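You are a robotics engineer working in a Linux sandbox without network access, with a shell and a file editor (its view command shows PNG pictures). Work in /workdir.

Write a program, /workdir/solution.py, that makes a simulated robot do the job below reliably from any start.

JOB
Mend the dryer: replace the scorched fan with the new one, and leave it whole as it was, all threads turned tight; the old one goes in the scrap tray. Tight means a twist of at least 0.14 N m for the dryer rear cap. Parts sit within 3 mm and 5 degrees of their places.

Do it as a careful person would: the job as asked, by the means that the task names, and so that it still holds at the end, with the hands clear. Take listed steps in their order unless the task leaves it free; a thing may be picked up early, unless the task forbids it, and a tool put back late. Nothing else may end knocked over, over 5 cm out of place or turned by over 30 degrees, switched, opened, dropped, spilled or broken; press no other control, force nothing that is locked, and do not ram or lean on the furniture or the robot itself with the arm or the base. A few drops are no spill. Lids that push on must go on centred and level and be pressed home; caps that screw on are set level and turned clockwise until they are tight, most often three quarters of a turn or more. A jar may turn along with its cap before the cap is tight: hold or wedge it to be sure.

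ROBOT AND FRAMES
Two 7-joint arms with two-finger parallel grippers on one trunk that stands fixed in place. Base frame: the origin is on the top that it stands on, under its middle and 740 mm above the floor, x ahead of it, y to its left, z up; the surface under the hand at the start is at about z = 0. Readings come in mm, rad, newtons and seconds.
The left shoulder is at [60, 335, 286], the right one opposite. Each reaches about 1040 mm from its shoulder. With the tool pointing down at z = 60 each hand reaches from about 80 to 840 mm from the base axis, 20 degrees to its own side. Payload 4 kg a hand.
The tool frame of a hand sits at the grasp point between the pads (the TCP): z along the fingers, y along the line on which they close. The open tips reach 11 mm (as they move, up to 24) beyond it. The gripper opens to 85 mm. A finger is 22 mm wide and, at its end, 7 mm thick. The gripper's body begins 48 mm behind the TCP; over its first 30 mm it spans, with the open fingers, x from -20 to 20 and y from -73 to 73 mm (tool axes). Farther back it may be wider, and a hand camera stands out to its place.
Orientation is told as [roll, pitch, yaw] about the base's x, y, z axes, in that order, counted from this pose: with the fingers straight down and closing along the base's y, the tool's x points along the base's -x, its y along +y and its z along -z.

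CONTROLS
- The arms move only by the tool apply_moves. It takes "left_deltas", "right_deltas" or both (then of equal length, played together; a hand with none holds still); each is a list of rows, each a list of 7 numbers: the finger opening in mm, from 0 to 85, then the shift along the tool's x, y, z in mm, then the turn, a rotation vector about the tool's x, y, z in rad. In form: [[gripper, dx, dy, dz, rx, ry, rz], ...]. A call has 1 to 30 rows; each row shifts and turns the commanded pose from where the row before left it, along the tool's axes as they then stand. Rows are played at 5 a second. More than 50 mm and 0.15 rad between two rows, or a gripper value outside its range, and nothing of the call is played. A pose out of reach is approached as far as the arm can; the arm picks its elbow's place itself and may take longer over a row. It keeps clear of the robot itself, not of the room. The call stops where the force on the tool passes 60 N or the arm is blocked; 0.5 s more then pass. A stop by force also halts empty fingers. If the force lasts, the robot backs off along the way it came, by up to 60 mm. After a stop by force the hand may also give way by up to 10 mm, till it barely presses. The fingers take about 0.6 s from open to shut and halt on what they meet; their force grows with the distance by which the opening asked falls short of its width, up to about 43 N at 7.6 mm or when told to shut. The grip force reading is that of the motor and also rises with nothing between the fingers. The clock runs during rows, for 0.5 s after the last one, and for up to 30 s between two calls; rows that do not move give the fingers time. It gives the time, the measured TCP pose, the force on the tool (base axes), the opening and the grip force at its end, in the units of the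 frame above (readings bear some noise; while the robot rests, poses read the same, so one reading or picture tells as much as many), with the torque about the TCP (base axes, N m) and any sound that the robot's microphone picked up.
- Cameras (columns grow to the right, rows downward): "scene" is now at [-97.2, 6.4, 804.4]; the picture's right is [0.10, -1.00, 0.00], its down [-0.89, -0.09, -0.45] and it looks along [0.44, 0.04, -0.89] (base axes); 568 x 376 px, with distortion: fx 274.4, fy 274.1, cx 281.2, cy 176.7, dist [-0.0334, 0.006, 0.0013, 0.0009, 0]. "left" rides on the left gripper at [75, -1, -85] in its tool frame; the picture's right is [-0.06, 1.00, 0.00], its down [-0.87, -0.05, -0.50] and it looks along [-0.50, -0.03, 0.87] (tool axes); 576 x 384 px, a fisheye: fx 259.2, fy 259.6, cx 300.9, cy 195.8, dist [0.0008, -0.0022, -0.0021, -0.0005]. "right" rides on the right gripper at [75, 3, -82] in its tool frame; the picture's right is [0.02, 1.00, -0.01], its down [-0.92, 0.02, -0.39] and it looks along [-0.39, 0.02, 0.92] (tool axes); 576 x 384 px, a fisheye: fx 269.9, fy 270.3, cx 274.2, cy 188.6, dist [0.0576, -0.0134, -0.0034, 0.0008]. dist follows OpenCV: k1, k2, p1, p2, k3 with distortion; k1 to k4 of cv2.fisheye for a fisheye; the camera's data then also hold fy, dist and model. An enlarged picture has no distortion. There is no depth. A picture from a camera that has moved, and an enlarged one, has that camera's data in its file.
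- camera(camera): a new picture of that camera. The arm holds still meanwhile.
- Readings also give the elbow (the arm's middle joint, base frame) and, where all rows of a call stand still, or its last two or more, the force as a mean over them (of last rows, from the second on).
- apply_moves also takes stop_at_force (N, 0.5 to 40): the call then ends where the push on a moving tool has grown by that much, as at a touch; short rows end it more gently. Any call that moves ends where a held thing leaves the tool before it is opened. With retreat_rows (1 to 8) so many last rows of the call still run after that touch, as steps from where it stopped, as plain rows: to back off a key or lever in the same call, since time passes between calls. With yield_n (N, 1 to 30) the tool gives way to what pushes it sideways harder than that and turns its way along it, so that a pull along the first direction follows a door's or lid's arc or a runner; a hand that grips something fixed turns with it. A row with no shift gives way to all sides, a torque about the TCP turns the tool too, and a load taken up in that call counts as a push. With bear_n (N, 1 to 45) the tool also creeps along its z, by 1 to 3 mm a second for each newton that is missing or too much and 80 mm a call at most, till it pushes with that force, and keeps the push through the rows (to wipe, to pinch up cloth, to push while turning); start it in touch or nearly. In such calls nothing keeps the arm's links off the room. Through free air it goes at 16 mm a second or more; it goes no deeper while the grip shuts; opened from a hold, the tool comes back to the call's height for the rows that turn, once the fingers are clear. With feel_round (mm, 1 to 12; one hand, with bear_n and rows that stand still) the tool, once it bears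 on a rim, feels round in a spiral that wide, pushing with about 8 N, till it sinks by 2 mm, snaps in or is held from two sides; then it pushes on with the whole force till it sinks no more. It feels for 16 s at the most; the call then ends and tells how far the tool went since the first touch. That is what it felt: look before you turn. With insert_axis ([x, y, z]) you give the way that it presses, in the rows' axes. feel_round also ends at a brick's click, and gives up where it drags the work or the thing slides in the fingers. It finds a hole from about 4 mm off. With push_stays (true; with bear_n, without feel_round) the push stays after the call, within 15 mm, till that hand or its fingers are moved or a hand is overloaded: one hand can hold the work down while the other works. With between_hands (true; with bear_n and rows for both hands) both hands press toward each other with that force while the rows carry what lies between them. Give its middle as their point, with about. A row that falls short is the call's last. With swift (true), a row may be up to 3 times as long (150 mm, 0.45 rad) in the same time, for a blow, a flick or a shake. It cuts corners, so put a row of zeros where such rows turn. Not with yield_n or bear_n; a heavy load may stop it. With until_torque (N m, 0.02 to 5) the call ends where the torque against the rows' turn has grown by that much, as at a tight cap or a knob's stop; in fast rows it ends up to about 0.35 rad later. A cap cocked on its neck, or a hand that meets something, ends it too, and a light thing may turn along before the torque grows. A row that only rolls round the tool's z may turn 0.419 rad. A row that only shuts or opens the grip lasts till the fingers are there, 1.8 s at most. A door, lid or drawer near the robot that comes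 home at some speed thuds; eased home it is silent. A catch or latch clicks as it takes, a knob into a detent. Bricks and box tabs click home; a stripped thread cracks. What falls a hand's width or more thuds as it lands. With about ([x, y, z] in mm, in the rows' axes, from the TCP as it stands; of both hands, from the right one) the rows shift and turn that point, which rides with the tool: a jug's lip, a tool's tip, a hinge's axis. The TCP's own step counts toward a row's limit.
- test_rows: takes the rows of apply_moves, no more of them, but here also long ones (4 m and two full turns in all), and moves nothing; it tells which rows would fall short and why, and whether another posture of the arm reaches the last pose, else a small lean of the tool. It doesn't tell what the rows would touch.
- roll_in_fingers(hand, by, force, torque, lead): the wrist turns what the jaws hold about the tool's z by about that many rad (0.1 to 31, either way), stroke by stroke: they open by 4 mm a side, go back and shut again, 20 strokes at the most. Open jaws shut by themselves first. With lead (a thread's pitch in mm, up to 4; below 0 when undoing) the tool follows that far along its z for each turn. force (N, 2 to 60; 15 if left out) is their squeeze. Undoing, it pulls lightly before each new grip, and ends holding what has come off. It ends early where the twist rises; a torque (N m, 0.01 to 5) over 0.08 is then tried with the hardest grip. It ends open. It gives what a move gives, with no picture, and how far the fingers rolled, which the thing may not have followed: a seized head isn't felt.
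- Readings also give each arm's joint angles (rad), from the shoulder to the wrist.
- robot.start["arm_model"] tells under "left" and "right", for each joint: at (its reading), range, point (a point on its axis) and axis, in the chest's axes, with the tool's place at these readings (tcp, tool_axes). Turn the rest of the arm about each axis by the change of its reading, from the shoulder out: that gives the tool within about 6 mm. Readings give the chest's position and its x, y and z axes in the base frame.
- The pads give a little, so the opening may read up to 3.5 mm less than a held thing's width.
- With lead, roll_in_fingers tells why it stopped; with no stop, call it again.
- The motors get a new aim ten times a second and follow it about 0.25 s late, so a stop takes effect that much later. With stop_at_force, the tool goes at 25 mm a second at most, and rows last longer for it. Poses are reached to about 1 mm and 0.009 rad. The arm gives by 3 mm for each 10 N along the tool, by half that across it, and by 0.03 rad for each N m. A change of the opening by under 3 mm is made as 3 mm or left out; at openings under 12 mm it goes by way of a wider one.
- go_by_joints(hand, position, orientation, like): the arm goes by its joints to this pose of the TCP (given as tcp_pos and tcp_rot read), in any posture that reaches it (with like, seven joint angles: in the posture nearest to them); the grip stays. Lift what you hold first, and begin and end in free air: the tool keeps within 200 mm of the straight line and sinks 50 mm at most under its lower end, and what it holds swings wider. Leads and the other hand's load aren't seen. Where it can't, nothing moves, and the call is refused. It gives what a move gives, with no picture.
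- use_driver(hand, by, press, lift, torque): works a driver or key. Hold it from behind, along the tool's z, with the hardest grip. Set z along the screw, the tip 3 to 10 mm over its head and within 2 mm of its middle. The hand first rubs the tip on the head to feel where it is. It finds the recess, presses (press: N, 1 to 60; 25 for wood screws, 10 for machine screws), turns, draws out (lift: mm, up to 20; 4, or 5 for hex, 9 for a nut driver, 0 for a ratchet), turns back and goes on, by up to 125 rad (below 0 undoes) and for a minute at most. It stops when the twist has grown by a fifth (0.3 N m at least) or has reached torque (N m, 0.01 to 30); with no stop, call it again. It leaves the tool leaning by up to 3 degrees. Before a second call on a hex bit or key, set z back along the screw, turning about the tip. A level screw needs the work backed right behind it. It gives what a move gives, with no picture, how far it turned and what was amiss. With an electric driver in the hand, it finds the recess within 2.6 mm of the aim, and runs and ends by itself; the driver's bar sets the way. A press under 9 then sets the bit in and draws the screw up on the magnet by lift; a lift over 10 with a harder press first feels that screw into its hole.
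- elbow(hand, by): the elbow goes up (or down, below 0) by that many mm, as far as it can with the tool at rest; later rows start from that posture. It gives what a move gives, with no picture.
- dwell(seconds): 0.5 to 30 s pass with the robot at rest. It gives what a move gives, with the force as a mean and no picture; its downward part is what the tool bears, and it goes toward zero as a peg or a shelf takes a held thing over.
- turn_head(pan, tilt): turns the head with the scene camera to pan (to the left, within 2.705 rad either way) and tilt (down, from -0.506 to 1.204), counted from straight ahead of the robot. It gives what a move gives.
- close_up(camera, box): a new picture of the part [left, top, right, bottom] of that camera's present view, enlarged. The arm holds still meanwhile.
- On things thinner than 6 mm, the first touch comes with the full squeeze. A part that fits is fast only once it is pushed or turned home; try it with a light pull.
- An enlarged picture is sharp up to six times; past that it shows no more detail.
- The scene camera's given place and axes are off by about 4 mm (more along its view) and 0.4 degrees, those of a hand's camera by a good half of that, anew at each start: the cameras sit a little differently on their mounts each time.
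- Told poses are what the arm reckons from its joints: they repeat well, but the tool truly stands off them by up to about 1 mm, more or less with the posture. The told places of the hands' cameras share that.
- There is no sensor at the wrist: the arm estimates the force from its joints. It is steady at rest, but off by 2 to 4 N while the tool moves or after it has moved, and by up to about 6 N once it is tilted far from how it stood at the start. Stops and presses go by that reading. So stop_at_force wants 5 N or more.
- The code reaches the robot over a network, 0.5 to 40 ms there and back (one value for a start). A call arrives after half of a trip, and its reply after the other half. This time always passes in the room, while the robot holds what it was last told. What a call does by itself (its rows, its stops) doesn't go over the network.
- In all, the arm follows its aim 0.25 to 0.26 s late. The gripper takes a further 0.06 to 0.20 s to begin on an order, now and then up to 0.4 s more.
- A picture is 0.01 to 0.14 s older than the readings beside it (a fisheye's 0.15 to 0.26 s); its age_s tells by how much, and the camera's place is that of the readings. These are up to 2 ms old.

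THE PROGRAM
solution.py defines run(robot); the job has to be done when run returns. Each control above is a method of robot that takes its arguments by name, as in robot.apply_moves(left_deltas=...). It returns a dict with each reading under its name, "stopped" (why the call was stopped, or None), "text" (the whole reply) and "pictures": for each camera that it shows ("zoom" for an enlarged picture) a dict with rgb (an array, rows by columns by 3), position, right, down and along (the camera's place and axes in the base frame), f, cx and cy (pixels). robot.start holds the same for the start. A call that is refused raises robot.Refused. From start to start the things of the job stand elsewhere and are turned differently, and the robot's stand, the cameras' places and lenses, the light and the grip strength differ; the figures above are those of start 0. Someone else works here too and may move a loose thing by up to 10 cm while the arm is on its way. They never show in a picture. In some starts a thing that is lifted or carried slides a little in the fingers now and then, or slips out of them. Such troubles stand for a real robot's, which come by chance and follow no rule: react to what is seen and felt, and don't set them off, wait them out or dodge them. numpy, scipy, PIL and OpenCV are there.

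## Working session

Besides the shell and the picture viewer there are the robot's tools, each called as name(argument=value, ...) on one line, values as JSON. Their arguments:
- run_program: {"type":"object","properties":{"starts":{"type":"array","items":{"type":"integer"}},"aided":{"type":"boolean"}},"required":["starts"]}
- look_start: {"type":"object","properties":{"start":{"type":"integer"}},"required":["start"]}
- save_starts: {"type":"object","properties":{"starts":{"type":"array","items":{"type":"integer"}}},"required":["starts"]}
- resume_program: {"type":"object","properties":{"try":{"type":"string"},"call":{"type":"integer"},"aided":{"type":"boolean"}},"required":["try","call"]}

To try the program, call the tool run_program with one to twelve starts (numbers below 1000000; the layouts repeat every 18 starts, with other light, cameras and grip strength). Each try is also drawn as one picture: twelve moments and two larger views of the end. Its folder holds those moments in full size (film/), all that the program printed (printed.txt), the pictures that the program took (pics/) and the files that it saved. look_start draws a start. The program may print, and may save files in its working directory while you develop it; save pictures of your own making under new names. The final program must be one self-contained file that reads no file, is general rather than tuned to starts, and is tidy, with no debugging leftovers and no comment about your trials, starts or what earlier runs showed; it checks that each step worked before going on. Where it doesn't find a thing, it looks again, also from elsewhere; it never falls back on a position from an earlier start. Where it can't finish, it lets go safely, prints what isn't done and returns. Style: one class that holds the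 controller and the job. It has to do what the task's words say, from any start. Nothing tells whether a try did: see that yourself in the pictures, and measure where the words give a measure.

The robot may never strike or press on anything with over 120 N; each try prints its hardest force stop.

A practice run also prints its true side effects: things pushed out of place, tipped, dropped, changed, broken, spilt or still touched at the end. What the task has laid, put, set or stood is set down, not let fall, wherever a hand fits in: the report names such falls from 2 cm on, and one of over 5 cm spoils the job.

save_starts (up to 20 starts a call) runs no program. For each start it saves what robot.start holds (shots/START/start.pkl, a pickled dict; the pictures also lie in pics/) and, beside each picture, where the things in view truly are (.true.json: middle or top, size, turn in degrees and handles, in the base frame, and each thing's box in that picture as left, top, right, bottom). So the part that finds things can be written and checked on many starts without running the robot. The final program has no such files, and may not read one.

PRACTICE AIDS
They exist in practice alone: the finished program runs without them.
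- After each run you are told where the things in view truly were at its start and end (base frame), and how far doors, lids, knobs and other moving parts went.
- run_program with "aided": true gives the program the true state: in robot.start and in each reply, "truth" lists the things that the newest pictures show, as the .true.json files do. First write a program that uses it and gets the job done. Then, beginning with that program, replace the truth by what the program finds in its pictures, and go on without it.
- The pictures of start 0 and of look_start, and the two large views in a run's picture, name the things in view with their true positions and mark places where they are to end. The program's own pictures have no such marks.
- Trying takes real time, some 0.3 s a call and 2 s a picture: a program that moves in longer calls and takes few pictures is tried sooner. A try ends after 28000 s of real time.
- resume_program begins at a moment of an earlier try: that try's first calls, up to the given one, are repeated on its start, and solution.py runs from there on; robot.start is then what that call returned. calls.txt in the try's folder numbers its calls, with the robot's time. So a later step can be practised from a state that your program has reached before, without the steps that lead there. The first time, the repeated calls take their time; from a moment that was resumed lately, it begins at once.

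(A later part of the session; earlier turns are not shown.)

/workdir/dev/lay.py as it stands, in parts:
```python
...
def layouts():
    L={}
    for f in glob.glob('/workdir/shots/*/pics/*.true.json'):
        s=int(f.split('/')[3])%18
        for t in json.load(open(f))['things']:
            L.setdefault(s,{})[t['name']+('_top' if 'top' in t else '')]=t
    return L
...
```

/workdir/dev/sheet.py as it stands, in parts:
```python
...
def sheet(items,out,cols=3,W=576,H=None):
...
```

```bash
cd /workdir && cat dev/base.py && cat dev/sheet.py && ls runs && ls runs/005_start0 runs/006_start0 runs/007_start0
```

```text
import numpy as np, cv2, pickle, json
from scipy.spatial.transform import Rotation as Rot
R0=np.diag([-1.,1,-1])
def rpy(r,p,y): return Rot.from_euler('xyz',[r,p,y]).as_matrix()@R0
class B:
    def __init__(s,robot):
        s.r=robot; s.s=robot.start; s.n=0
        s.grip={h:min(85,s.s[h+'_grip_width']) for h in('left','right')}
    def pose(s,h):
        return np.array(s.s[h+'_tcp_pos'],float), rpy(*s.s[h+'_tcp_rot'])
    def up(s,r,tag=''):
        s.s={**s.s,**r}; return r
    def show(s,h,tag=''):
        r=s.s
        print(tag,'t',r['time'],r[h+'_tcp_pos'],r[h+'_tcp_rot'],'F',r[h+'_wrist_force'],'T',r[h+'_torque'],'g',r[h+'_grip_width'],r[h+'_grasp_force'],'q',r[h+'_joint angles'],'STOP',r['stopped'])
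    def rows(s,h,p,R=None,step=40,ang=0.14,g=None):
        p0,Ra=s.pose(h); R=Ra if R is None else R; p=np.array(p,float)
        rv=Rot.from_matrix(Ra.T@R).as_rotvec()
        n=int(max(1,np.ceil(np.linalg.norm(p-p0)/step),np.ceil(np.linalg.norm(rv)/ang)))
        if g is not None: s.grip[h]=g
        out=[]
        for i in range(n):
            Ri=Ra@Rot.from_rotvec(rv*i/n).as_matrix()
            out.append([float(s.grip[h])]+(Ri.T@(p-p0)/n).tolist()+(rv/n).tolist())
        return out
    def go(s,h,p,R=None,step=40,ang=0.14,g=None,**k):
        rows=s.rows(h,p,R,step,ang,g)
        for i in range(0,len(rows),30):
            r=s.up(s.r.apply_moves(**{h+'_deltas':rows[i:i+30]},**k))
            if r['stopped']: break
        s.show(h,'go'); return r
    def play(s,h,rows,**k):
        s.grip[h]=rows[-1][0]
        r=s.up(s.r.apply_moves(**{h+'_deltas':rows},**k)); s.show(h,'play'); return r
    def setgrip(s,h,g,n=1):
        return s.play(h,[[g,0,0,0,0,0,0]]*n)
    def pic(s,c,name=None):
        r=s.r.camera(camera=c); s.keep(r,name or c); return r['pictures'][c]
    def zoom(s,c,box,name=None):
        r=s.r.close_up(camera=c,box=[int(b) for b in box]); s.keep(r,name or c+'z'); return r['pictures']['zoom']
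    def keep(s,r,name):
        s.last=r
        pickle.dump({**{k:v for k,v in s.s.items() if k!='pictures'},**r},open(f'{s.n:02d}_{name}.pkl','wb')); s.n+=1
def project(c,P):
    P=np.atleast_2d(np.array(P,float))-c['position']
    x,y,z=P@c['right'],P@c['down'],P@c['along']
    d=c.get('dist'); fy=c.get('fy',c['f'])
    if c.get('model')=='fisheye':
        r=np.hypot(x,y)+1e-9; t=np.arctan2(r,z); td=t*(1+d[0]*t**2+d[1]*t**4+d[2]*t**6+d[3]*t**8)
        a,b=x/r*td,y/r*td
    else:
        a,b=x/z,y/z
        if d is not None:
            r2=a*a+b*b; k=1+d[0]*r2+d[1]*r2**2+d[4]*r2**3
            a,b=a*k+2*d[2]*a*b+d[3]*(r2+2*a*a), b*k+d[2]*(r2+2*b*b)+2*d[3]*a*b
    return np.stack([a*c['f']+c['cx'],b*fy+c['cy']],-1)
def box(uv,w): return [uv[0]-w/2,uv[1]-w/3,uv[0]+w/2,uv[1]+w/3]
def thing(r,name):
    t=r['truth']
    if isinstance(t,dict): t=t.get('things',t)
    for a in t:
        if a['name']==name: return a
def extra(r):
    print('   ',{k:r[k] for k in r if not k.startswith(('left_','right_','chest','head','pictures','truth','text','stopped','time','right joints','left joints'))}, [(t['name'],t.get('centre'),t['yaw'],t.get('tilt'),t.get('foot_top_z')) for t in r.get('truth',[]) if 'dryer f' in t['name'] or 'fan' in t['name'] or 'cap' in t['name']])
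import sys, cv2, numpy as np, os
def sheet(items,out,cols=3,W=576,H=None):
    ims=[]
    for it in items:
        if isinstance(it,str): im=cv2.imread(it); t=os.path.basename(it)
        else: im,t=it
        s=W/im.shape[1]
        if H: s=min(s,H/im.shape[0])
        im=cv2.resize(im,None,fx=s,fy=s,interpolation=cv2.INTER_AREA if s<1 else cv2.INTER_CUBIC)[:,:W].copy()
        cv2.putText(im,t,(4,14),0,0.5,(0,0,0),3); cv2.putText(im,t,(4,14),0,0.5,(0,255,255),1); ims.append(im)
    rows=[]
    for i in range(0,len(ims),cols):
        r=ims[i:i+cols]; h=max(a.shape[0] for a in r)
        row=np.zeros((h,W*cols,3),np.uint8)
        for j,a in enumerate(r): row[:a.shape[0],j*W:j*W+a.shape[1]]=a
        rows.append(row)
    cv2.imwrite(out,np.vstack(rows))
if __name__=='__main__':
    sheet(sys.argv[4:],sys.argv[1],int(sys.argv[2]),int(sys.argv[3]))
002_start0
003_start0
004_start0
005_start0
006_start0
007_start0
008_start0
009_start0
011_start0
012_start6
013_start1
013_start2
013_start3
014_start0
014_start1
014_start2
014_start3
014_start4
014_start5
014_start6
014_start7
014_start8
015_start10
015_start11
015_start12
015_start13
015_start14
015_start15
015_start16
015_start17
015_start9
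runs/005_start0:
00_scene.pkl
01_right.pkl
02_rightz.pkl
03_right.pkl
04_rightz.pkl
05_right.pkl
06_right.pkl
07_right.pkl
08_rightz.pkl
09_right.pkl
10_rightz.pkl
11_scenez.pkl
12_right.pkl
13_rightz.pkl
14_scenez.pkl
calls.txt
film
film.png
pics
printed.txt
solution.py

runs/006_start0:
00_scene.pkl
01_right.pkl
02_rightz.pkl
03_right.pkl
04_rightz.pkl
05_scenez.pkl
06_right.pkl
07_rightz.pkl
08_right.pkl
09_rightz.pkl
10_right.pkl
11_rightz.pkl
12_scenez.pkl
calls.txt
film
film.png
pics
printed.txt
solution.py

runs/007_start0:
00_scene.pkl
01_right.pkl
02_right.pkl
03_right.pkl
04_rightz.pkl
05_scene.pkl
06_right.pkl
07_rightz.pkl
08_right.pkl
09_rightz.pkl
10_right.pkl
11_rightz.pkl
calls.txt
film
film.png
pics
printed.txt
solution.py
```

```bash
cd /workdir && cat > dev/data.py <<'E'
import pickle,glob,numpy as np,cv2,sys
sys.path.insert(0,'/workdir/dev')
from sheet import sheet
from motion import project
from lay import layouts
def rdir(s): return glob.glob(f'/workdir/runs/01[45]_start{s}')[0]
def load(s,i): return pickle.load(open(glob.glob(f'{rdir(s)}/{i:02d}_*.pkl')[0],'rb'))
def bgr(c): return np.ascontiguousarray(np.asarray(c['rgb'])[...,::-1])
E
python3 -c "
import sys; sys.path.insert(0,'dev')
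from data import *
sheet([(bgr(load(s,i)['cam']),f'{s} {i}') for s in (0,5) for i in range(6)],'v/a.png',3,576)
d=load(0,0); print({k:v for k,v in d['cam'].items() if k!='rgb'})
"
```

```text
{'position': array([164.3, -77.3, 462.5]), 'right': array([-0.0218,  0.9996,  0.0144]), 'down': array([0.9184, 0.0143, 0.3954]), 'along': array([ 0.3951,  0.0219, -0.9184]), 'f': 269.9, 'cx': 274.2, 'cy': 188.6, 'fy': 270.3, 'dist': array([ 0.0576, -0.0134, -0.0034,  0.0008]), 'model': 'fisheye', 'age_s': 0.186}
```

View /workdir/v/a.png

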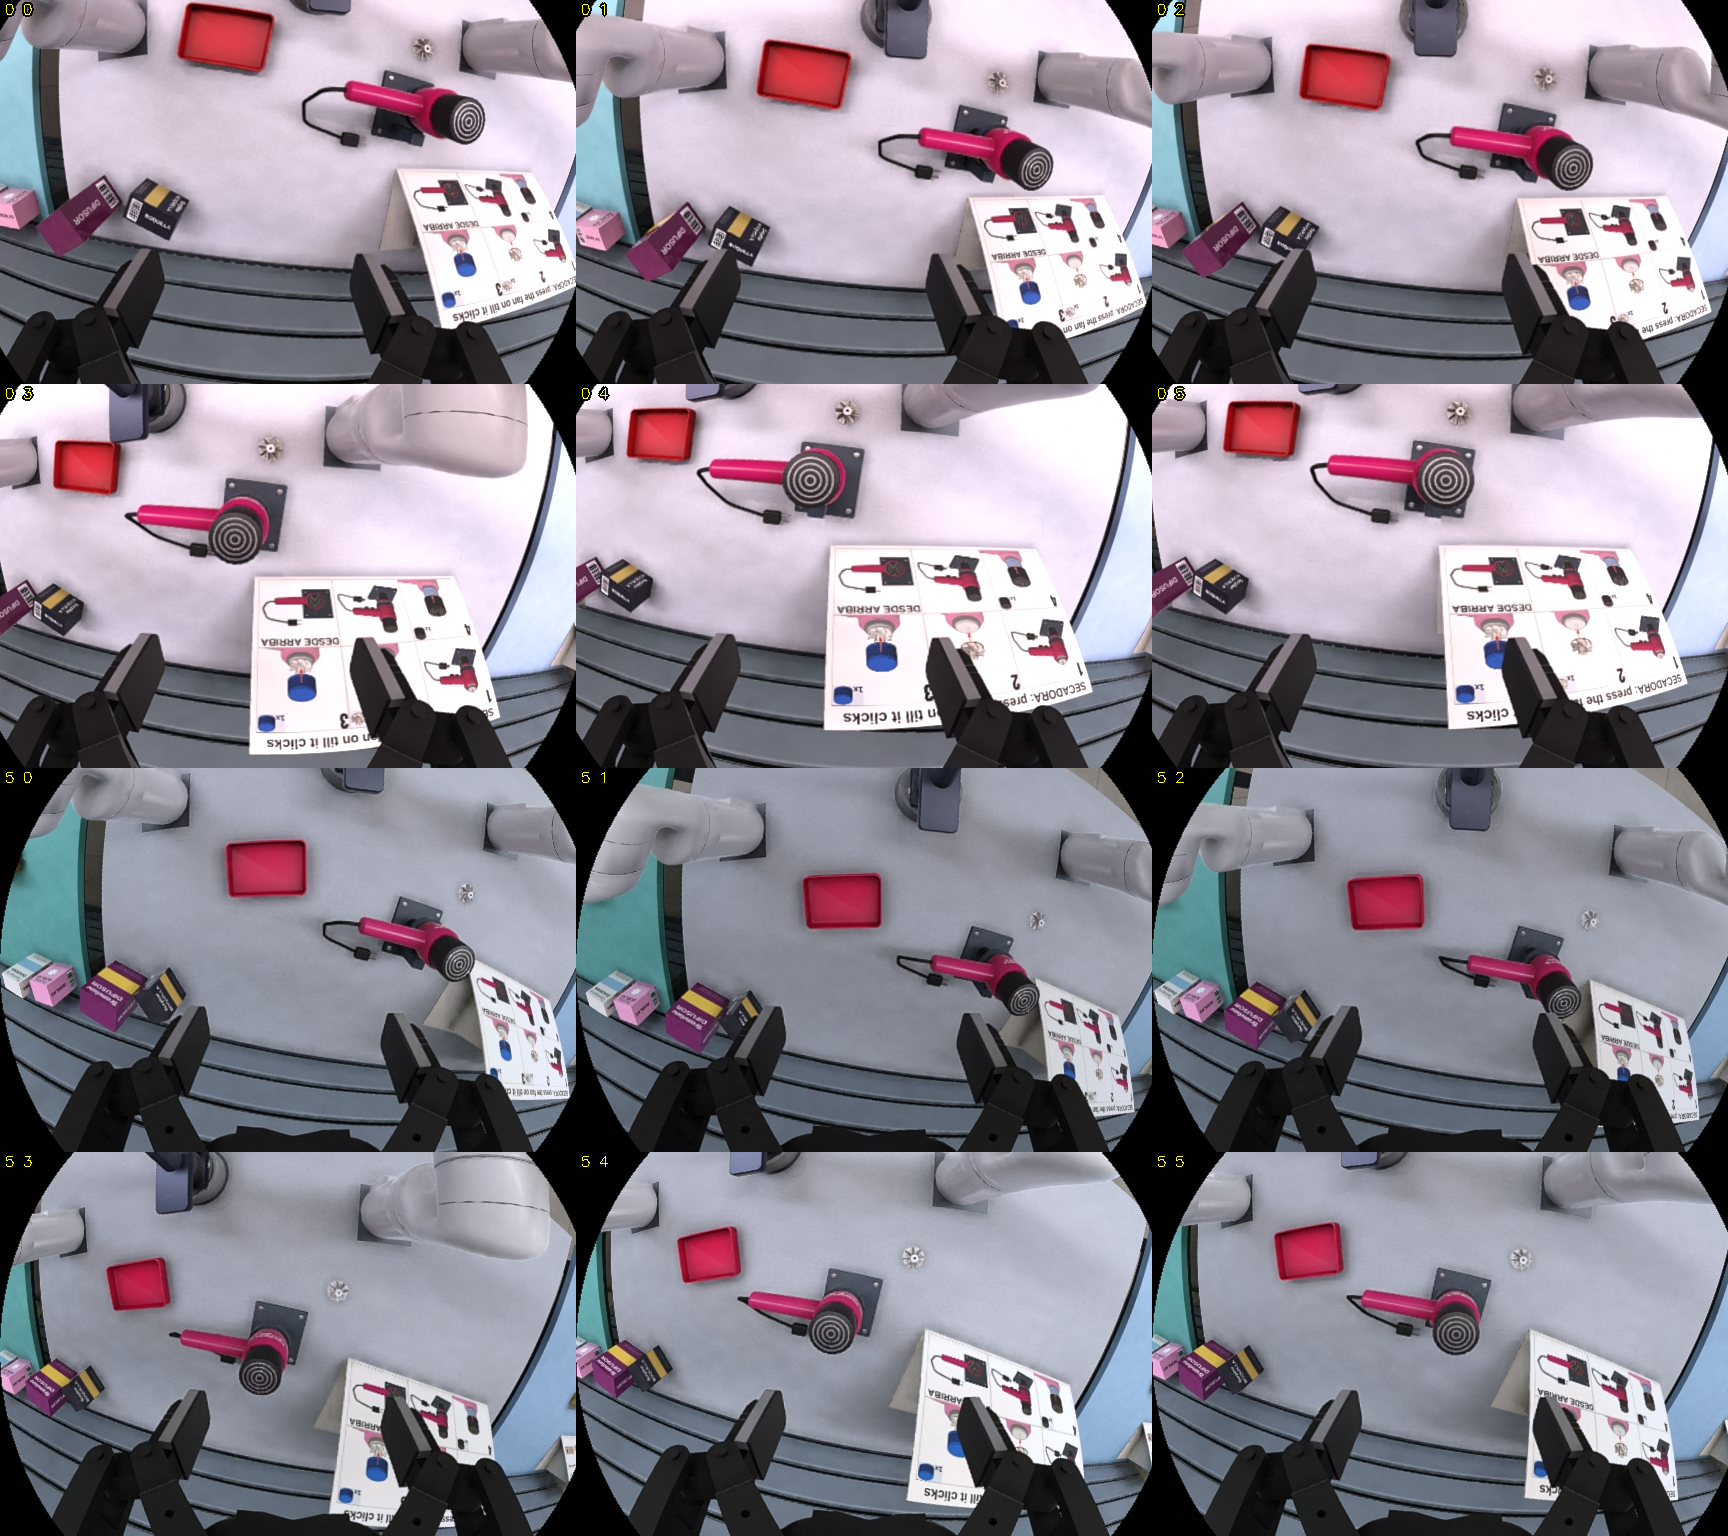

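```bash
cd /workdir && python3 -c "
import sys; sys.path.insert(0,'dev')
from data import *
sheet([(bgr(load(s,4)['cam'])[:300],f'{s}') for s in range(18)],'v/a.png',3,576)
sheet([(bgr(load(s,i)['cam']),f'{s} {i}') for s in range(18) for i in (9,13)],'v/b.png',8,220)
"
```

```text
(no output)
```

View /workdir/v/a.png

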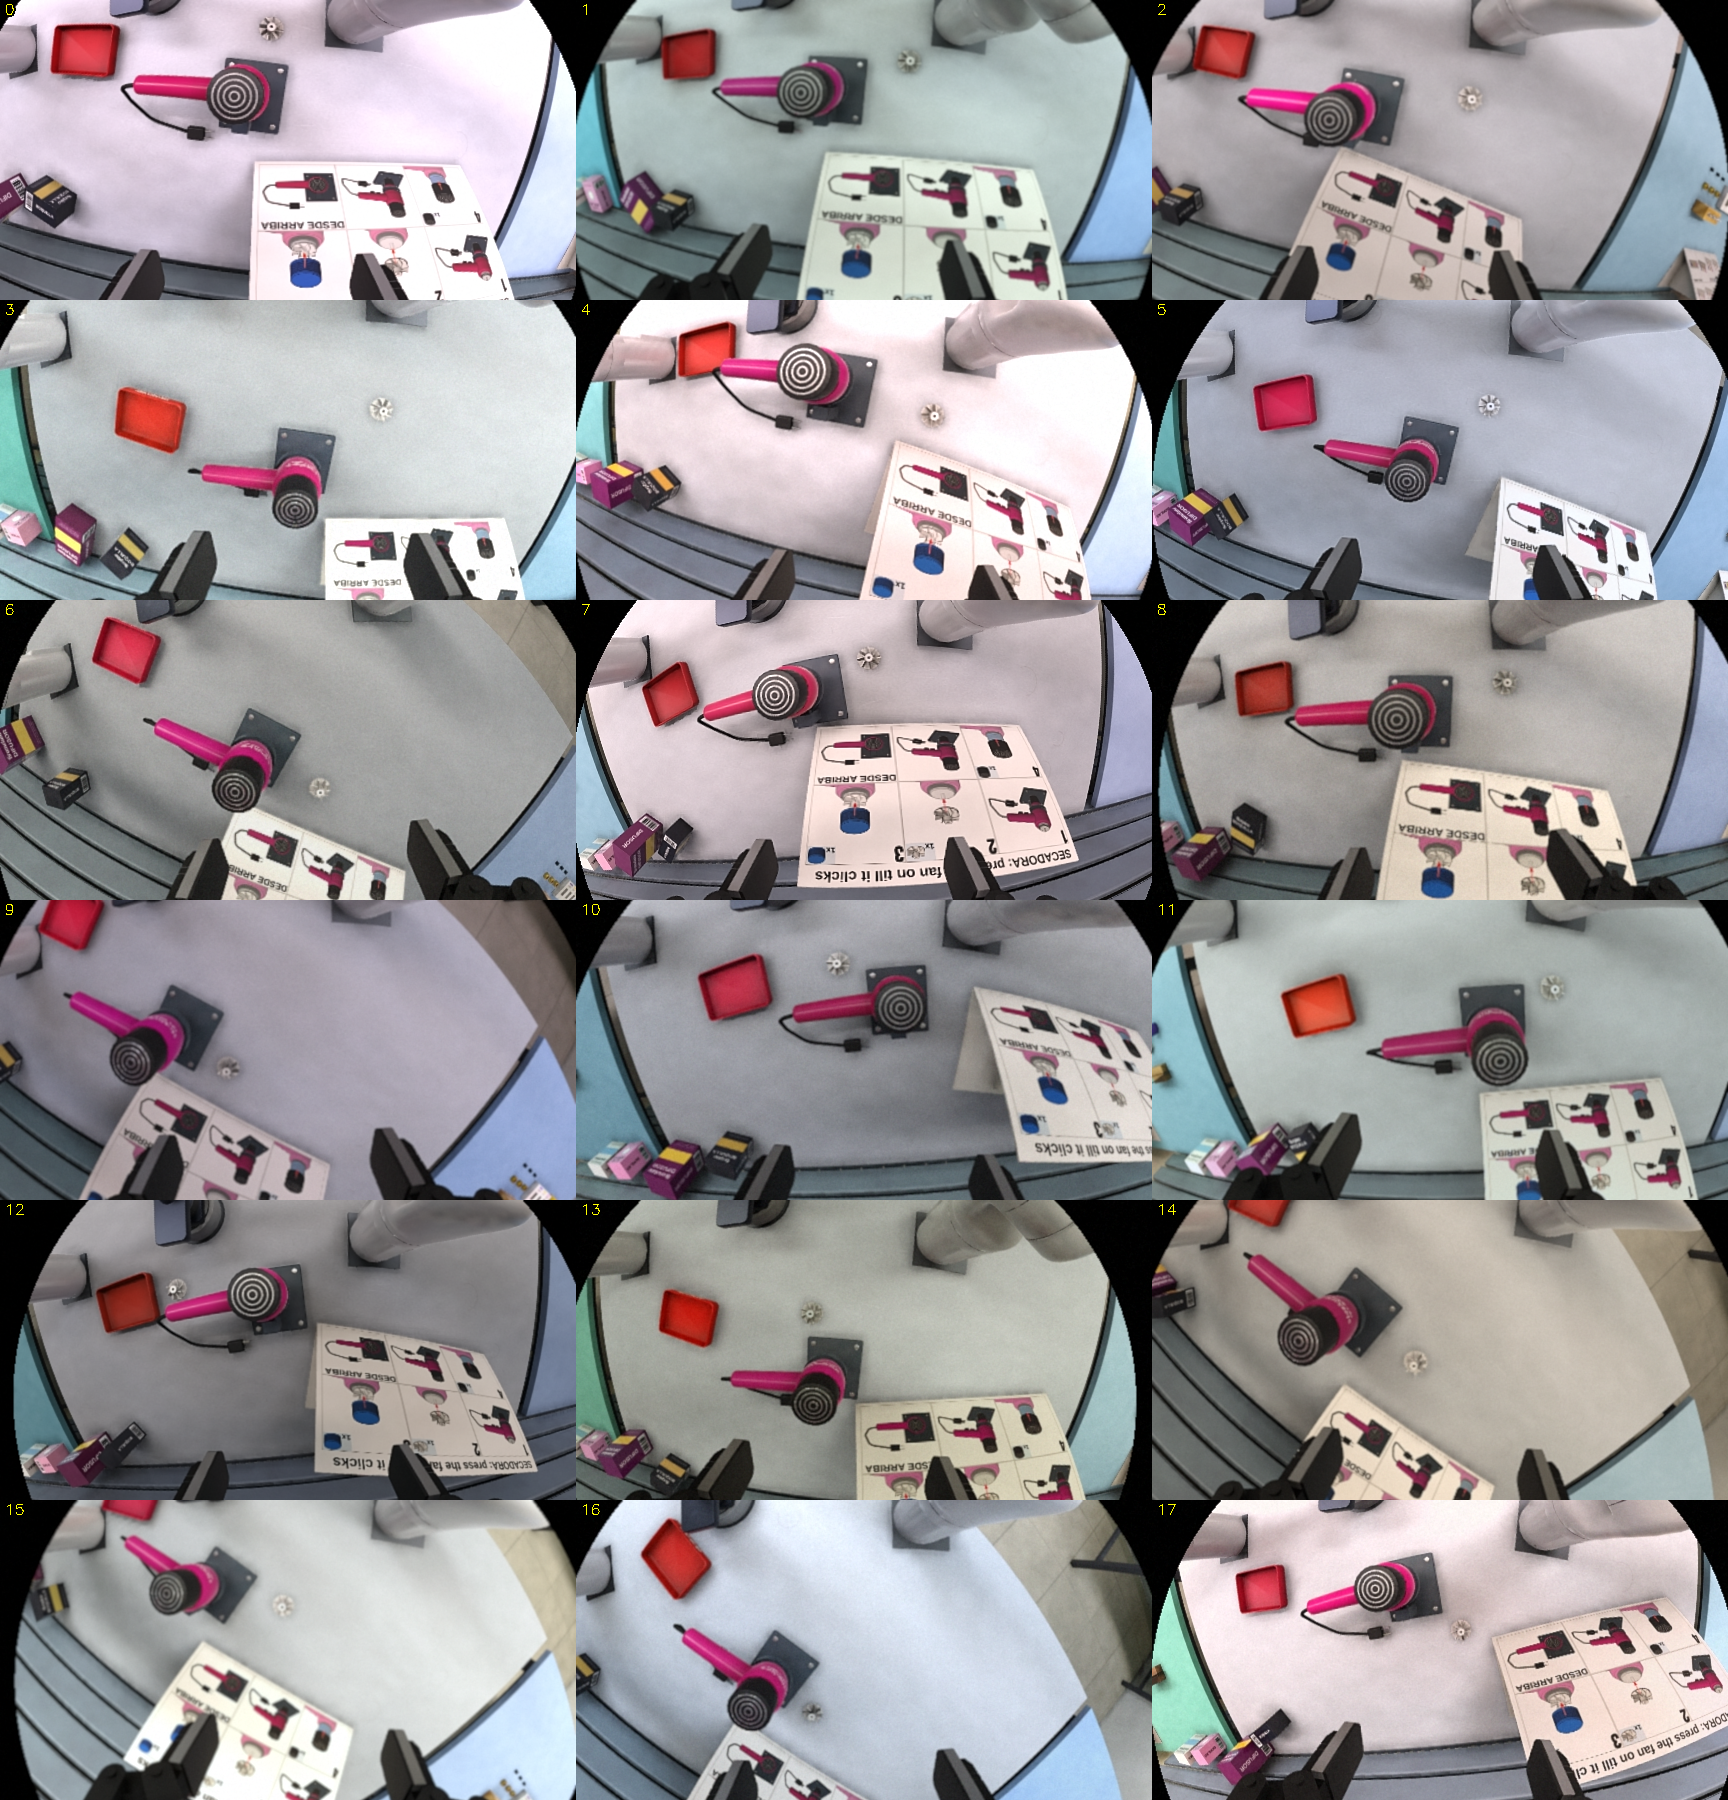

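View /workdir/v/b.png

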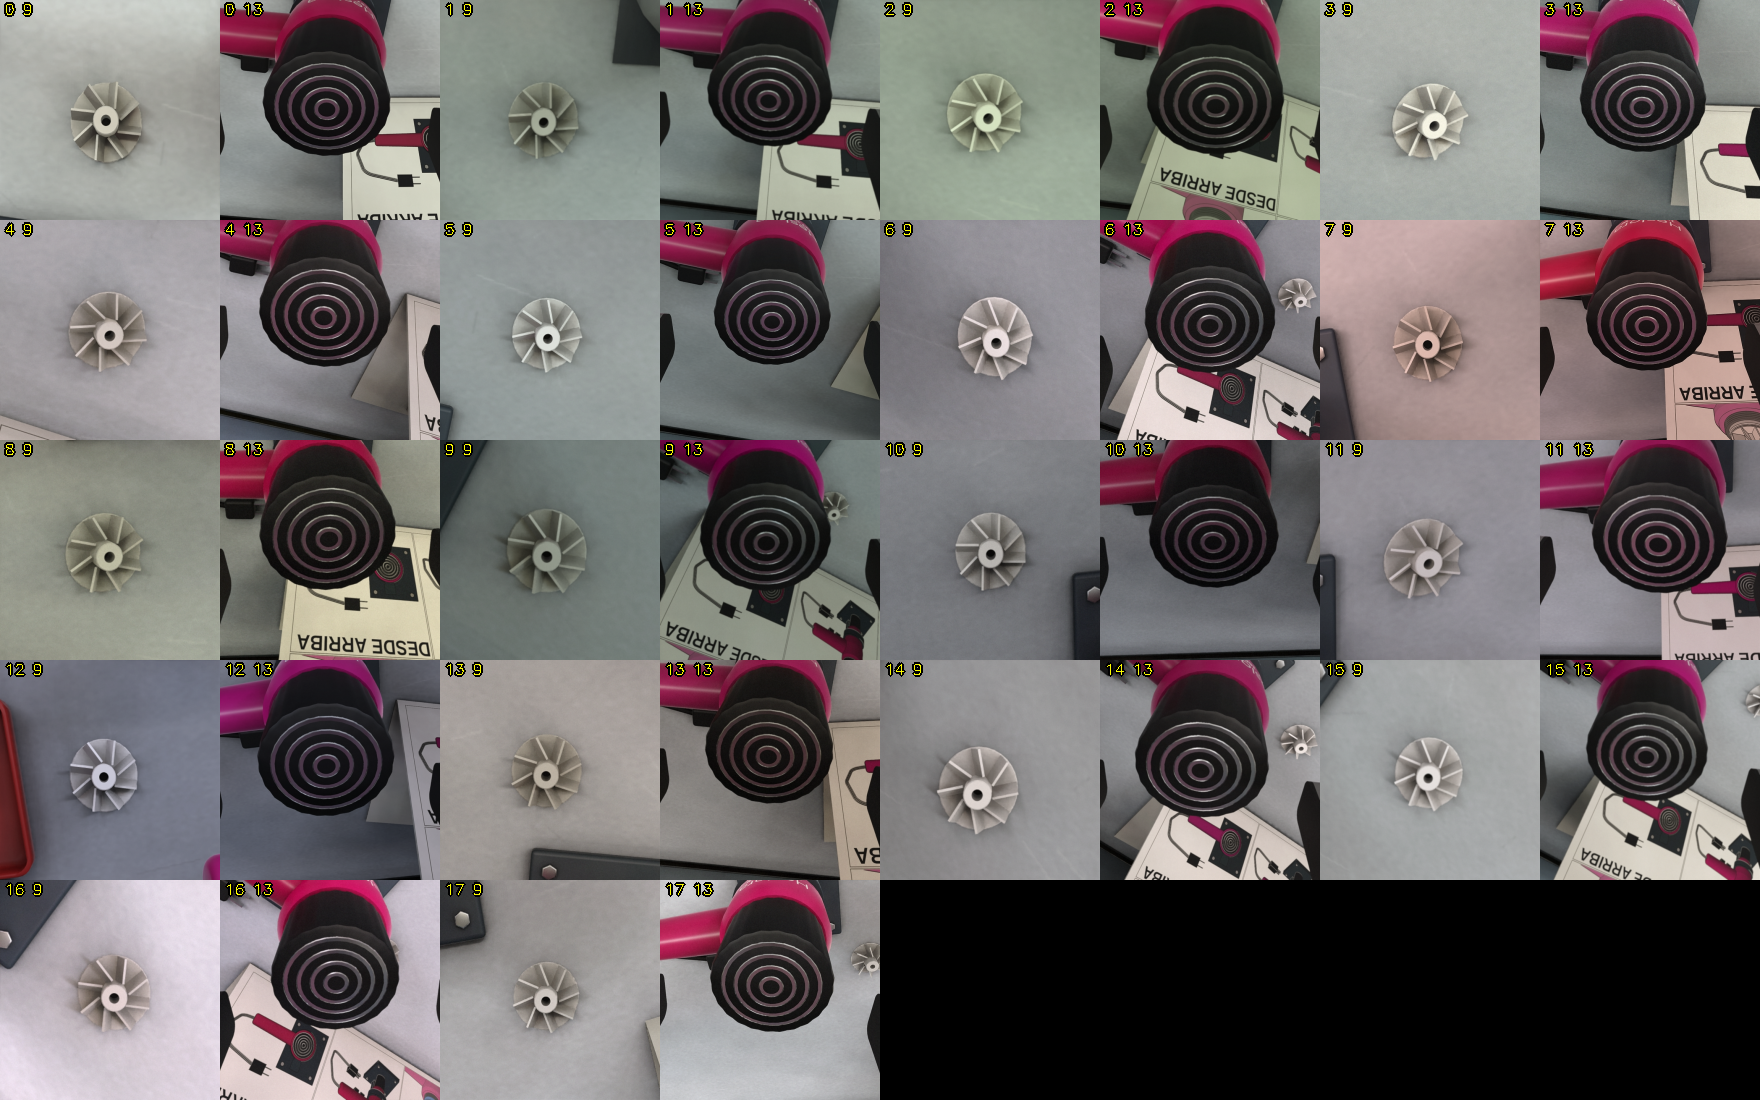

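```bash
cd /workdir && python3 -c "
import sys; sys.path.insert(0,'dev')
from data import *
fs=sorted(glob.glob('runs/00[5-9]_start0/*rightz.pkl'))
sheet([(bgr(pickle.load(open(f,'rb'))['pictures']['zoom']),f[5:8]+f[15:18]) for f in fs],'v/a.png',5,340)
"
```

```text
(no output)
```

View /workdir/v/a.png

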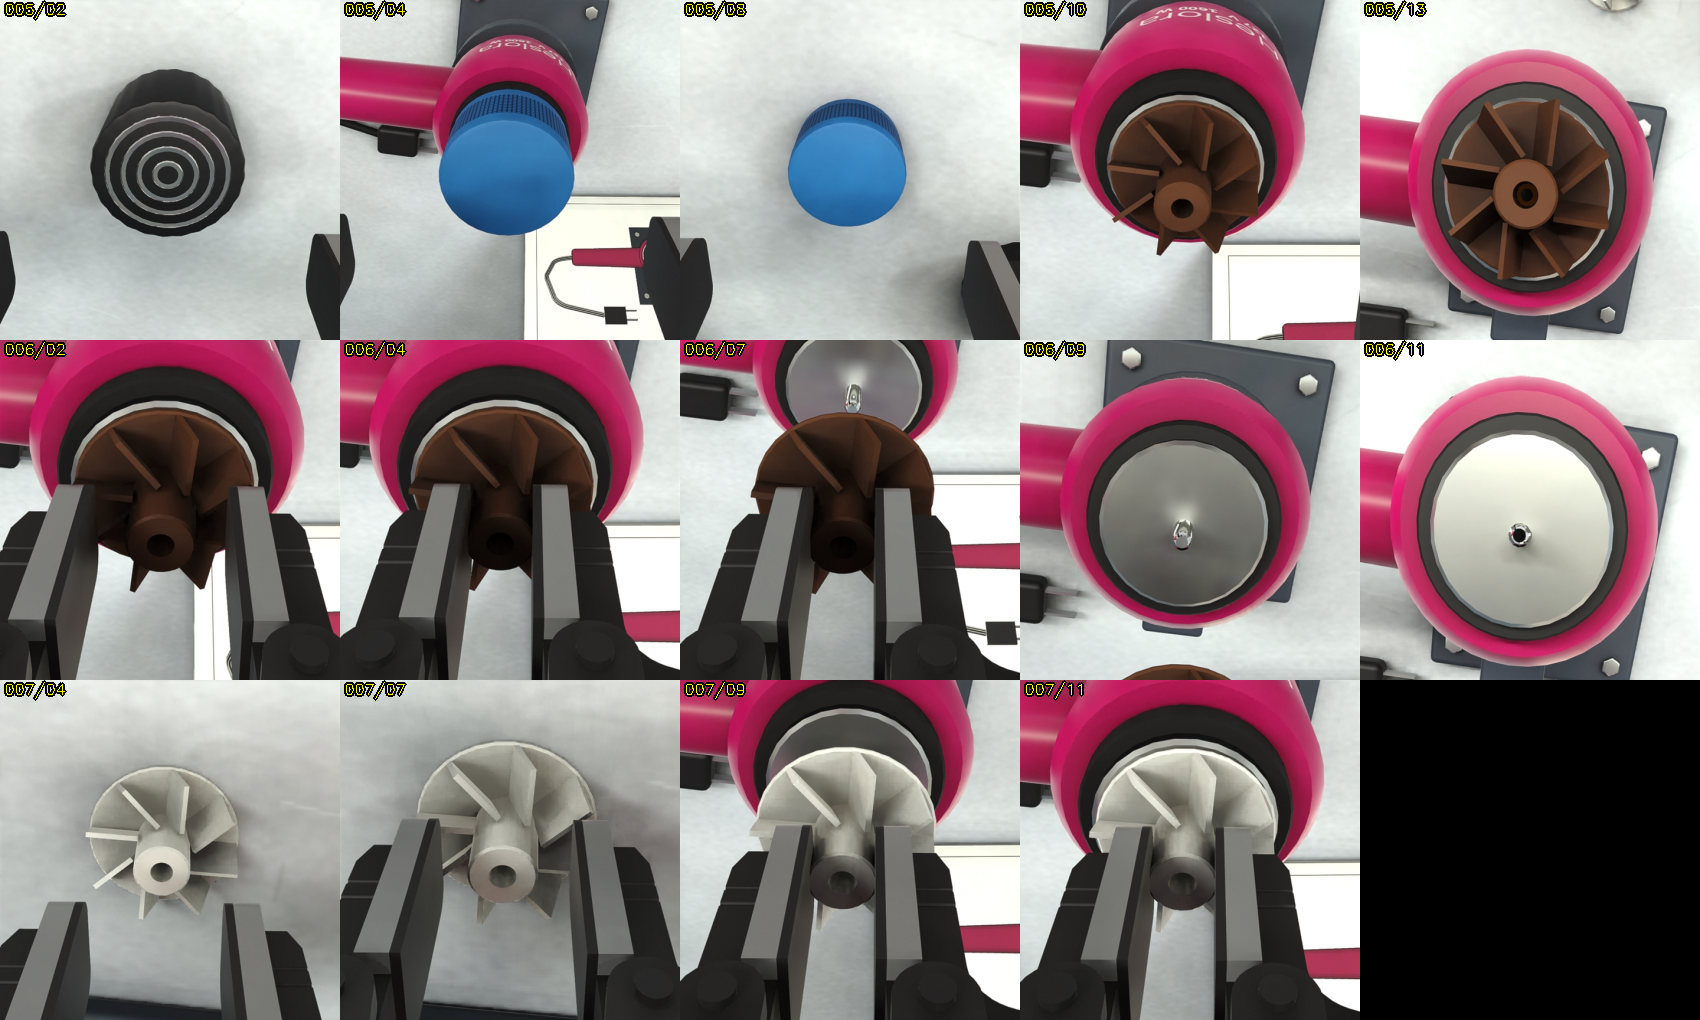

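```bash
cd /workdir && cat > dev/vis.py <<'E'
import numpy as np, cv2
from scipy import ndimage
from scipy.optimize import least_squares, minimize
from scipy.spatial import cKDTree
from scipy.spatial.transform import Rotation

class View:
    def __init__(self, picture, tool):
        self.rgb = np.asarray(picture['rgb'], np.float32)
        self.origin = np.array(picture['position'], float)
        self.axes = np.stack([picture[k] for k in ('right', 'down', 'along')], 1).astype(float)
        self.focal = np.array([picture['f'], picture.get('fy', picture['f'])])
        self.middle = np.array([picture['cx'], picture['cy']])
        self.bend = np.array(picture['dist'], float) if picture.get('model') == 'fisheye' else None
        self.tool = tool
    def pixel(self, points):
        p = (np.asarray(points, float) - self.origin) @ self.axes
        if self.bend is None:
            scale = 1 / np.maximum(p[..., 2], 1e-6)
        else:
            off = np.hypot(p[..., 0], p[..., 1]) + 1e-9
            angle = np.arctan2(off, p[..., 2])
            scale = angle * np.polyval([*self.bend[::-1], 1], np.minimum(angle, 1.4) ** 2) / off
        return p[..., :2] * scale[..., None] * self.focal + self.middle
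    def ray(self, pixels):
        p = (np.asarray(pixels, float) - self.middle) / self.focal
        off = np.linalg.norm(p, axis=-1, keepdims=True) + 1e-9
        angle = np.arctan(off)
        if self.bend is not None:
            for _ in range(10):
                angle = off / np.polyval([*self.bend[::-1], 1], np.minimum(angle, 1.4) ** 2)
        return np.concatenate([p / off * np.sin(angle), np.cos(angle)], -1) @ self.axes.T
    def sample(self, image, points, border=cv2.BORDER_REPLICATE):
        return cv2.remap(image, self.pixel(points).astype(np.float32), None, cv2.INTER_LINEAR, borderMode=border)
    def open_sight(self):
        """Pixels that show the room rather than the open fingers or the rim of the lens."""
        h, w = self.rgb.shape[:2]
        mask = np.ones((h, w), np.uint8)
        p, R = self.tool
        for side in (-1, 1):
            for box in (((-15, 15), (39, 54), (14, -30)), ((-23, 23), (35, 78), (-12, -50)), ((-38, 30), (0, 78), (-50, -70))):
                corners = np.array([[x, y * side, z] for x in box[0] for y in box[1] for z in box[2]])
                cv2.fillConvexPoly(mask, cv2.convexHull(np.int32(self.pixel(p + corners @ R.T))), 0)
        dark, _ = ndimage.label(cv2.blur(self.rgb.max(2), (5, 5)) < 12)
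        rim = np.isin(dark, [k for k in dark[[0, 0, -1, -1], [0, -1, 0, -1]] if k])
        return (mask > 0) & ~ndimage.binary_dilation(rim, iterations=8)

def grid(centre, half, step):
    t = np.arange(-half, half + step / 2, step)
    return np.stack([*np.meshgrid(t, t, indexing='ij'), np.zeros((len(t), len(t)))], -1) + centre

def relief(ref, others):
    """Points on the edges that the first view shows, placed by sweeping their depth against the other views."""
    def detail(view):
        image = np.log(cv2.GaussianBlur(view.rgb, (0, 0), 0.8) + 25)
        return image - cv2.GaussianBlur(image, (0, 0), 4)
    h, w = ref.rgb.shape[:2]
    coarse = ref.ray(np.stack(np.meshgrid(np.arange(w // 4), np.arange(h // 4)), -1) * 4 + 1.5)
    own, images = detail(ref), [detail(v) for v in others]
    edges = cv2.Canny(np.uint8(np.clip(own * 128 + 128, 0, 255)), 25, 45) > 0
    v, u = np.nonzero(edges & ref.open_sight())
    depths = 1 / np.linspace(1 / 900, 1 / 150, 140)
    cost = np.zeros((len(depths), len(u)))
    total = lambda a: cv2.blur(cv2.transform(a, np.ones((1, 3))), (9, 9))[v, u]
    for i, depth in enumerate(depths):
        for view, image in zip(others, images):
            where = cv2.resize(view.pixel(ref.origin + coarse * depth).astype(np.float32), (w, h))
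            seen = cv2.remap(image, where, None, cv2.INTER_LINEAR)
            cost[i] += total((seen - own) ** 2) / total(seen ** 2 + own ** 2) / len(others)
    points = (ref.origin + ref.ray(np.stack([u, v], -1)) * depths[cost.argmin(0), None])[cost.min(0) < 0.12]
    return points[cKDTree(points).query(points, 10)[0][:, -1] < 15]
E
cat > dev/t1.py <<'E'
from data import *
from vis import *
import time
L=layouts(); ims=[]
for s in range(18):
    V=[View(d['cam'],d['frame']) for d in (load(s,i) for i in range(6))]
    t=time.time(); P=np.vstack([relief(V[1],[V[0],V[2]]),relief(V[4],[V[3],V[5]])]); print(s,len(P),round(time.time()-t,1),end='; ')
    np.save(f'v/cloud{s}.npy',P)
    im=np.full((300,440,3),255,np.uint8); P=P[np.argsort(P[:,2])]
    col=cv2.applyColorMap(np.uint8(np.clip(P[:,2]+20,0,255))[:,None],cv2.COLORMAP_JET)[:,0]
    for p,c in zip(P,col): cv2.circle(im,(int(200+p[1]/3),int(50+p[0]/3)),1,c.tolist(),-1)
    ims.append((im,str(s)))
sheet(ims[:12],'v/a.png',4,440)
E
python3 dev/t1.py
```

```text
0 14211 1.7; 1 14112 1.5; 2 10326 1.5; 3 4194 1.5; 4 15824 1.5; 5 6050 1.5; 6 7127 1.5; 7 14099 1.6; 8 8138 1.6; 9 9139 1.5; 10 8488 1.6; 11 6155 1.5; 12 10775 1.5; 13 9892 1.3; 14 14640 1.3; 15 6035 1.4; 16 11667 1.6; 17 11196 1.6; 
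```

View /workdir/v/a.png

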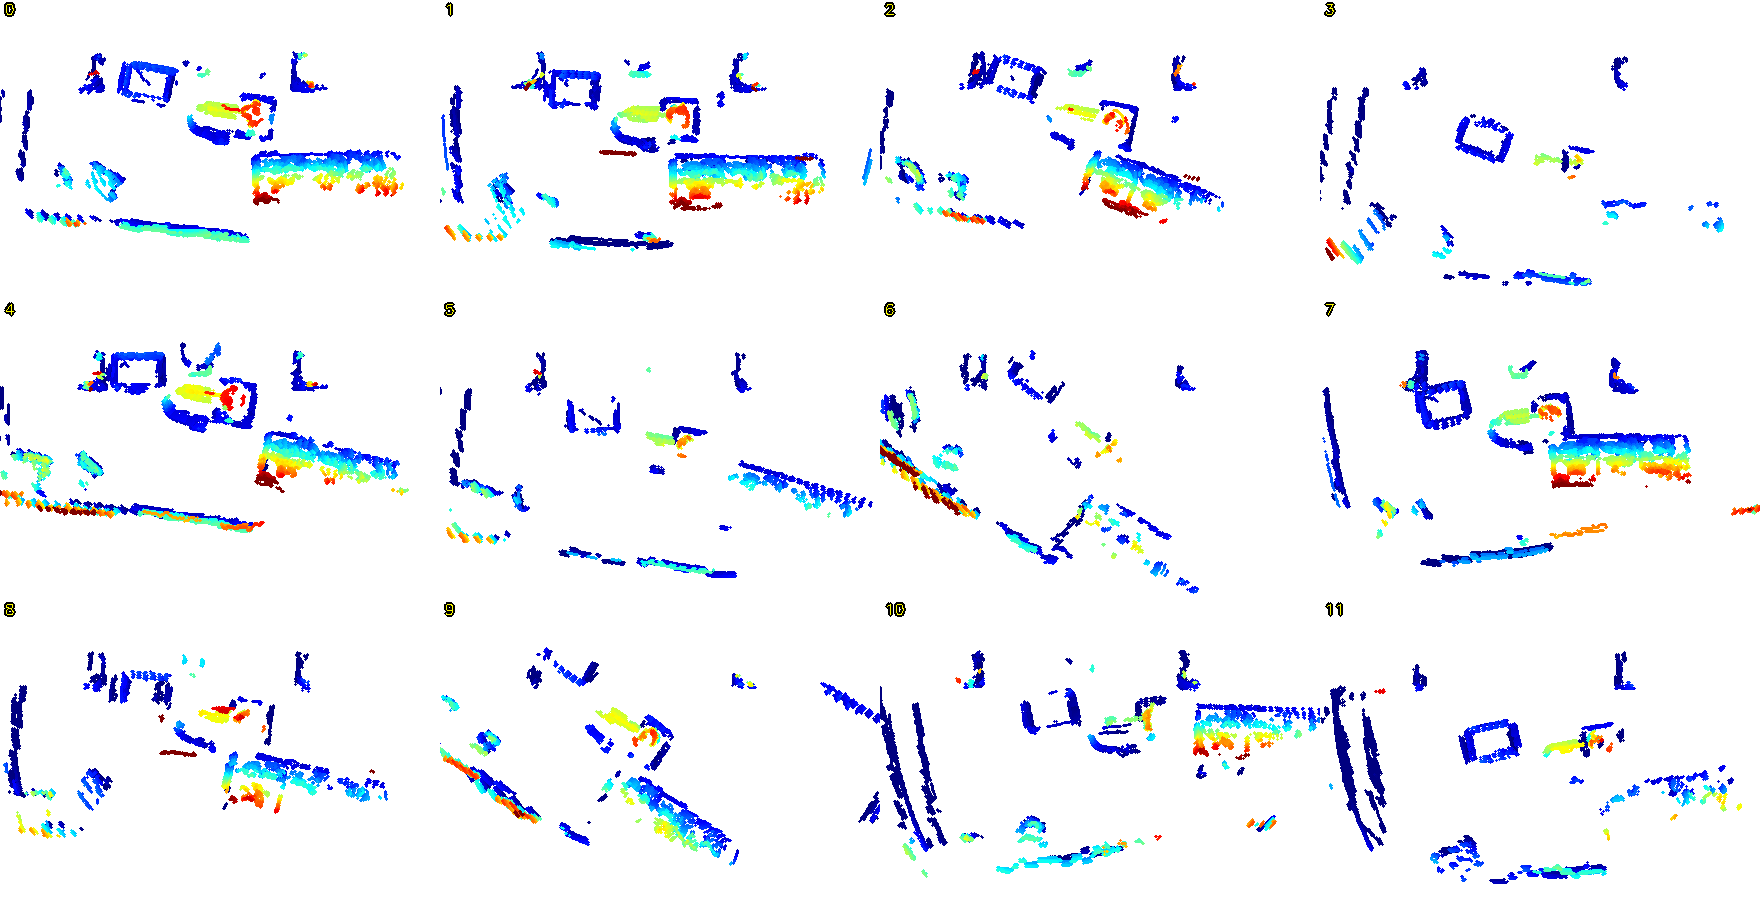

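```bash
cd /workdir && cut -c1-110 runs/014_start3/calls.txt | head -30 && cat > dev/t2.py <<'E'
from data import *
from vis import *
L=layouts(); ims=[]
for s in (0,3,5,9):
    c=L[s]['dryer rear cap']; top=np.r_[c['centre'][:2],c['foot_top_z'][1]]; print(c['size'],c['centre'],c['foot_top_z'],L[s]['new fan']['size'])
    for i in (4,7,10,11,13,17):
        d=load(s,i); v=View(d['cam'],d['frame']); im=np.uint8(v.sample(v.rgb,grid(top,36,0.25)))[...,::-1].copy()
        cv2.drawMarker(im,(144,144),(0,255,0),0,12,1); cv2.circle(im,(144,144),int(c['size'][0]*2),(0,255,0),1); ims.append((im,f'{s} {i} {d["cam"].get("age_s")}'))
sheet(ims,'v/a.png',6,289)
E
python3 dev/t2.py
```

```text
1 7.4 s apply_moves
2 8.3 s apply_moves
3 9.8 s apply_moves
4 9.8 s camera
5 10.7 s apply_moves
6 10.7 s camera
7 11.8 s apply_moves
8 11.8 s camera
9 13.5 s apply_moves
10 13.5 s camera
11 14.5 s apply_moves
12 14.5 s camera
13 15.4 s apply_moves
14 15.4 s camera
15 15.4 s close_up
16 15.5 s close_up
17 16.6 s apply_moves
18 16.6 s camera
19 16.6 s close_up
20 18.0 s apply_moves
21 18.0 s camera
22 18.0 s close_up
23 19.1 s apply_moves
24 19.2 s camera
25 19.2 s close_up
26 22.1 s apply_moves
27 22.1 s camera
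28 22.1 s close_up
29 25.1 s apply_moves
30 25.1 s camera
[57.0, 57.0, 42.0] [190.0, 160.0, 169.0] [148.0, 190.0] [40.0, 40.0, 19.0]
[57.0, 57.0, 41.0] [347.0, 173.0, 160.0] [139.0, 180.0] [39.0, 39.0, 19.0]
[55.0, 55.0, 40.0] [286.0, 139.0, 162.0] [141.0, 182.0] [38.0, 38.0, 19.0]
[60.0, 60.0, 43.0] [269.0, 27.0, 172.0] [151.0, 194.0] [41.0, 41.0, 20.0]
```

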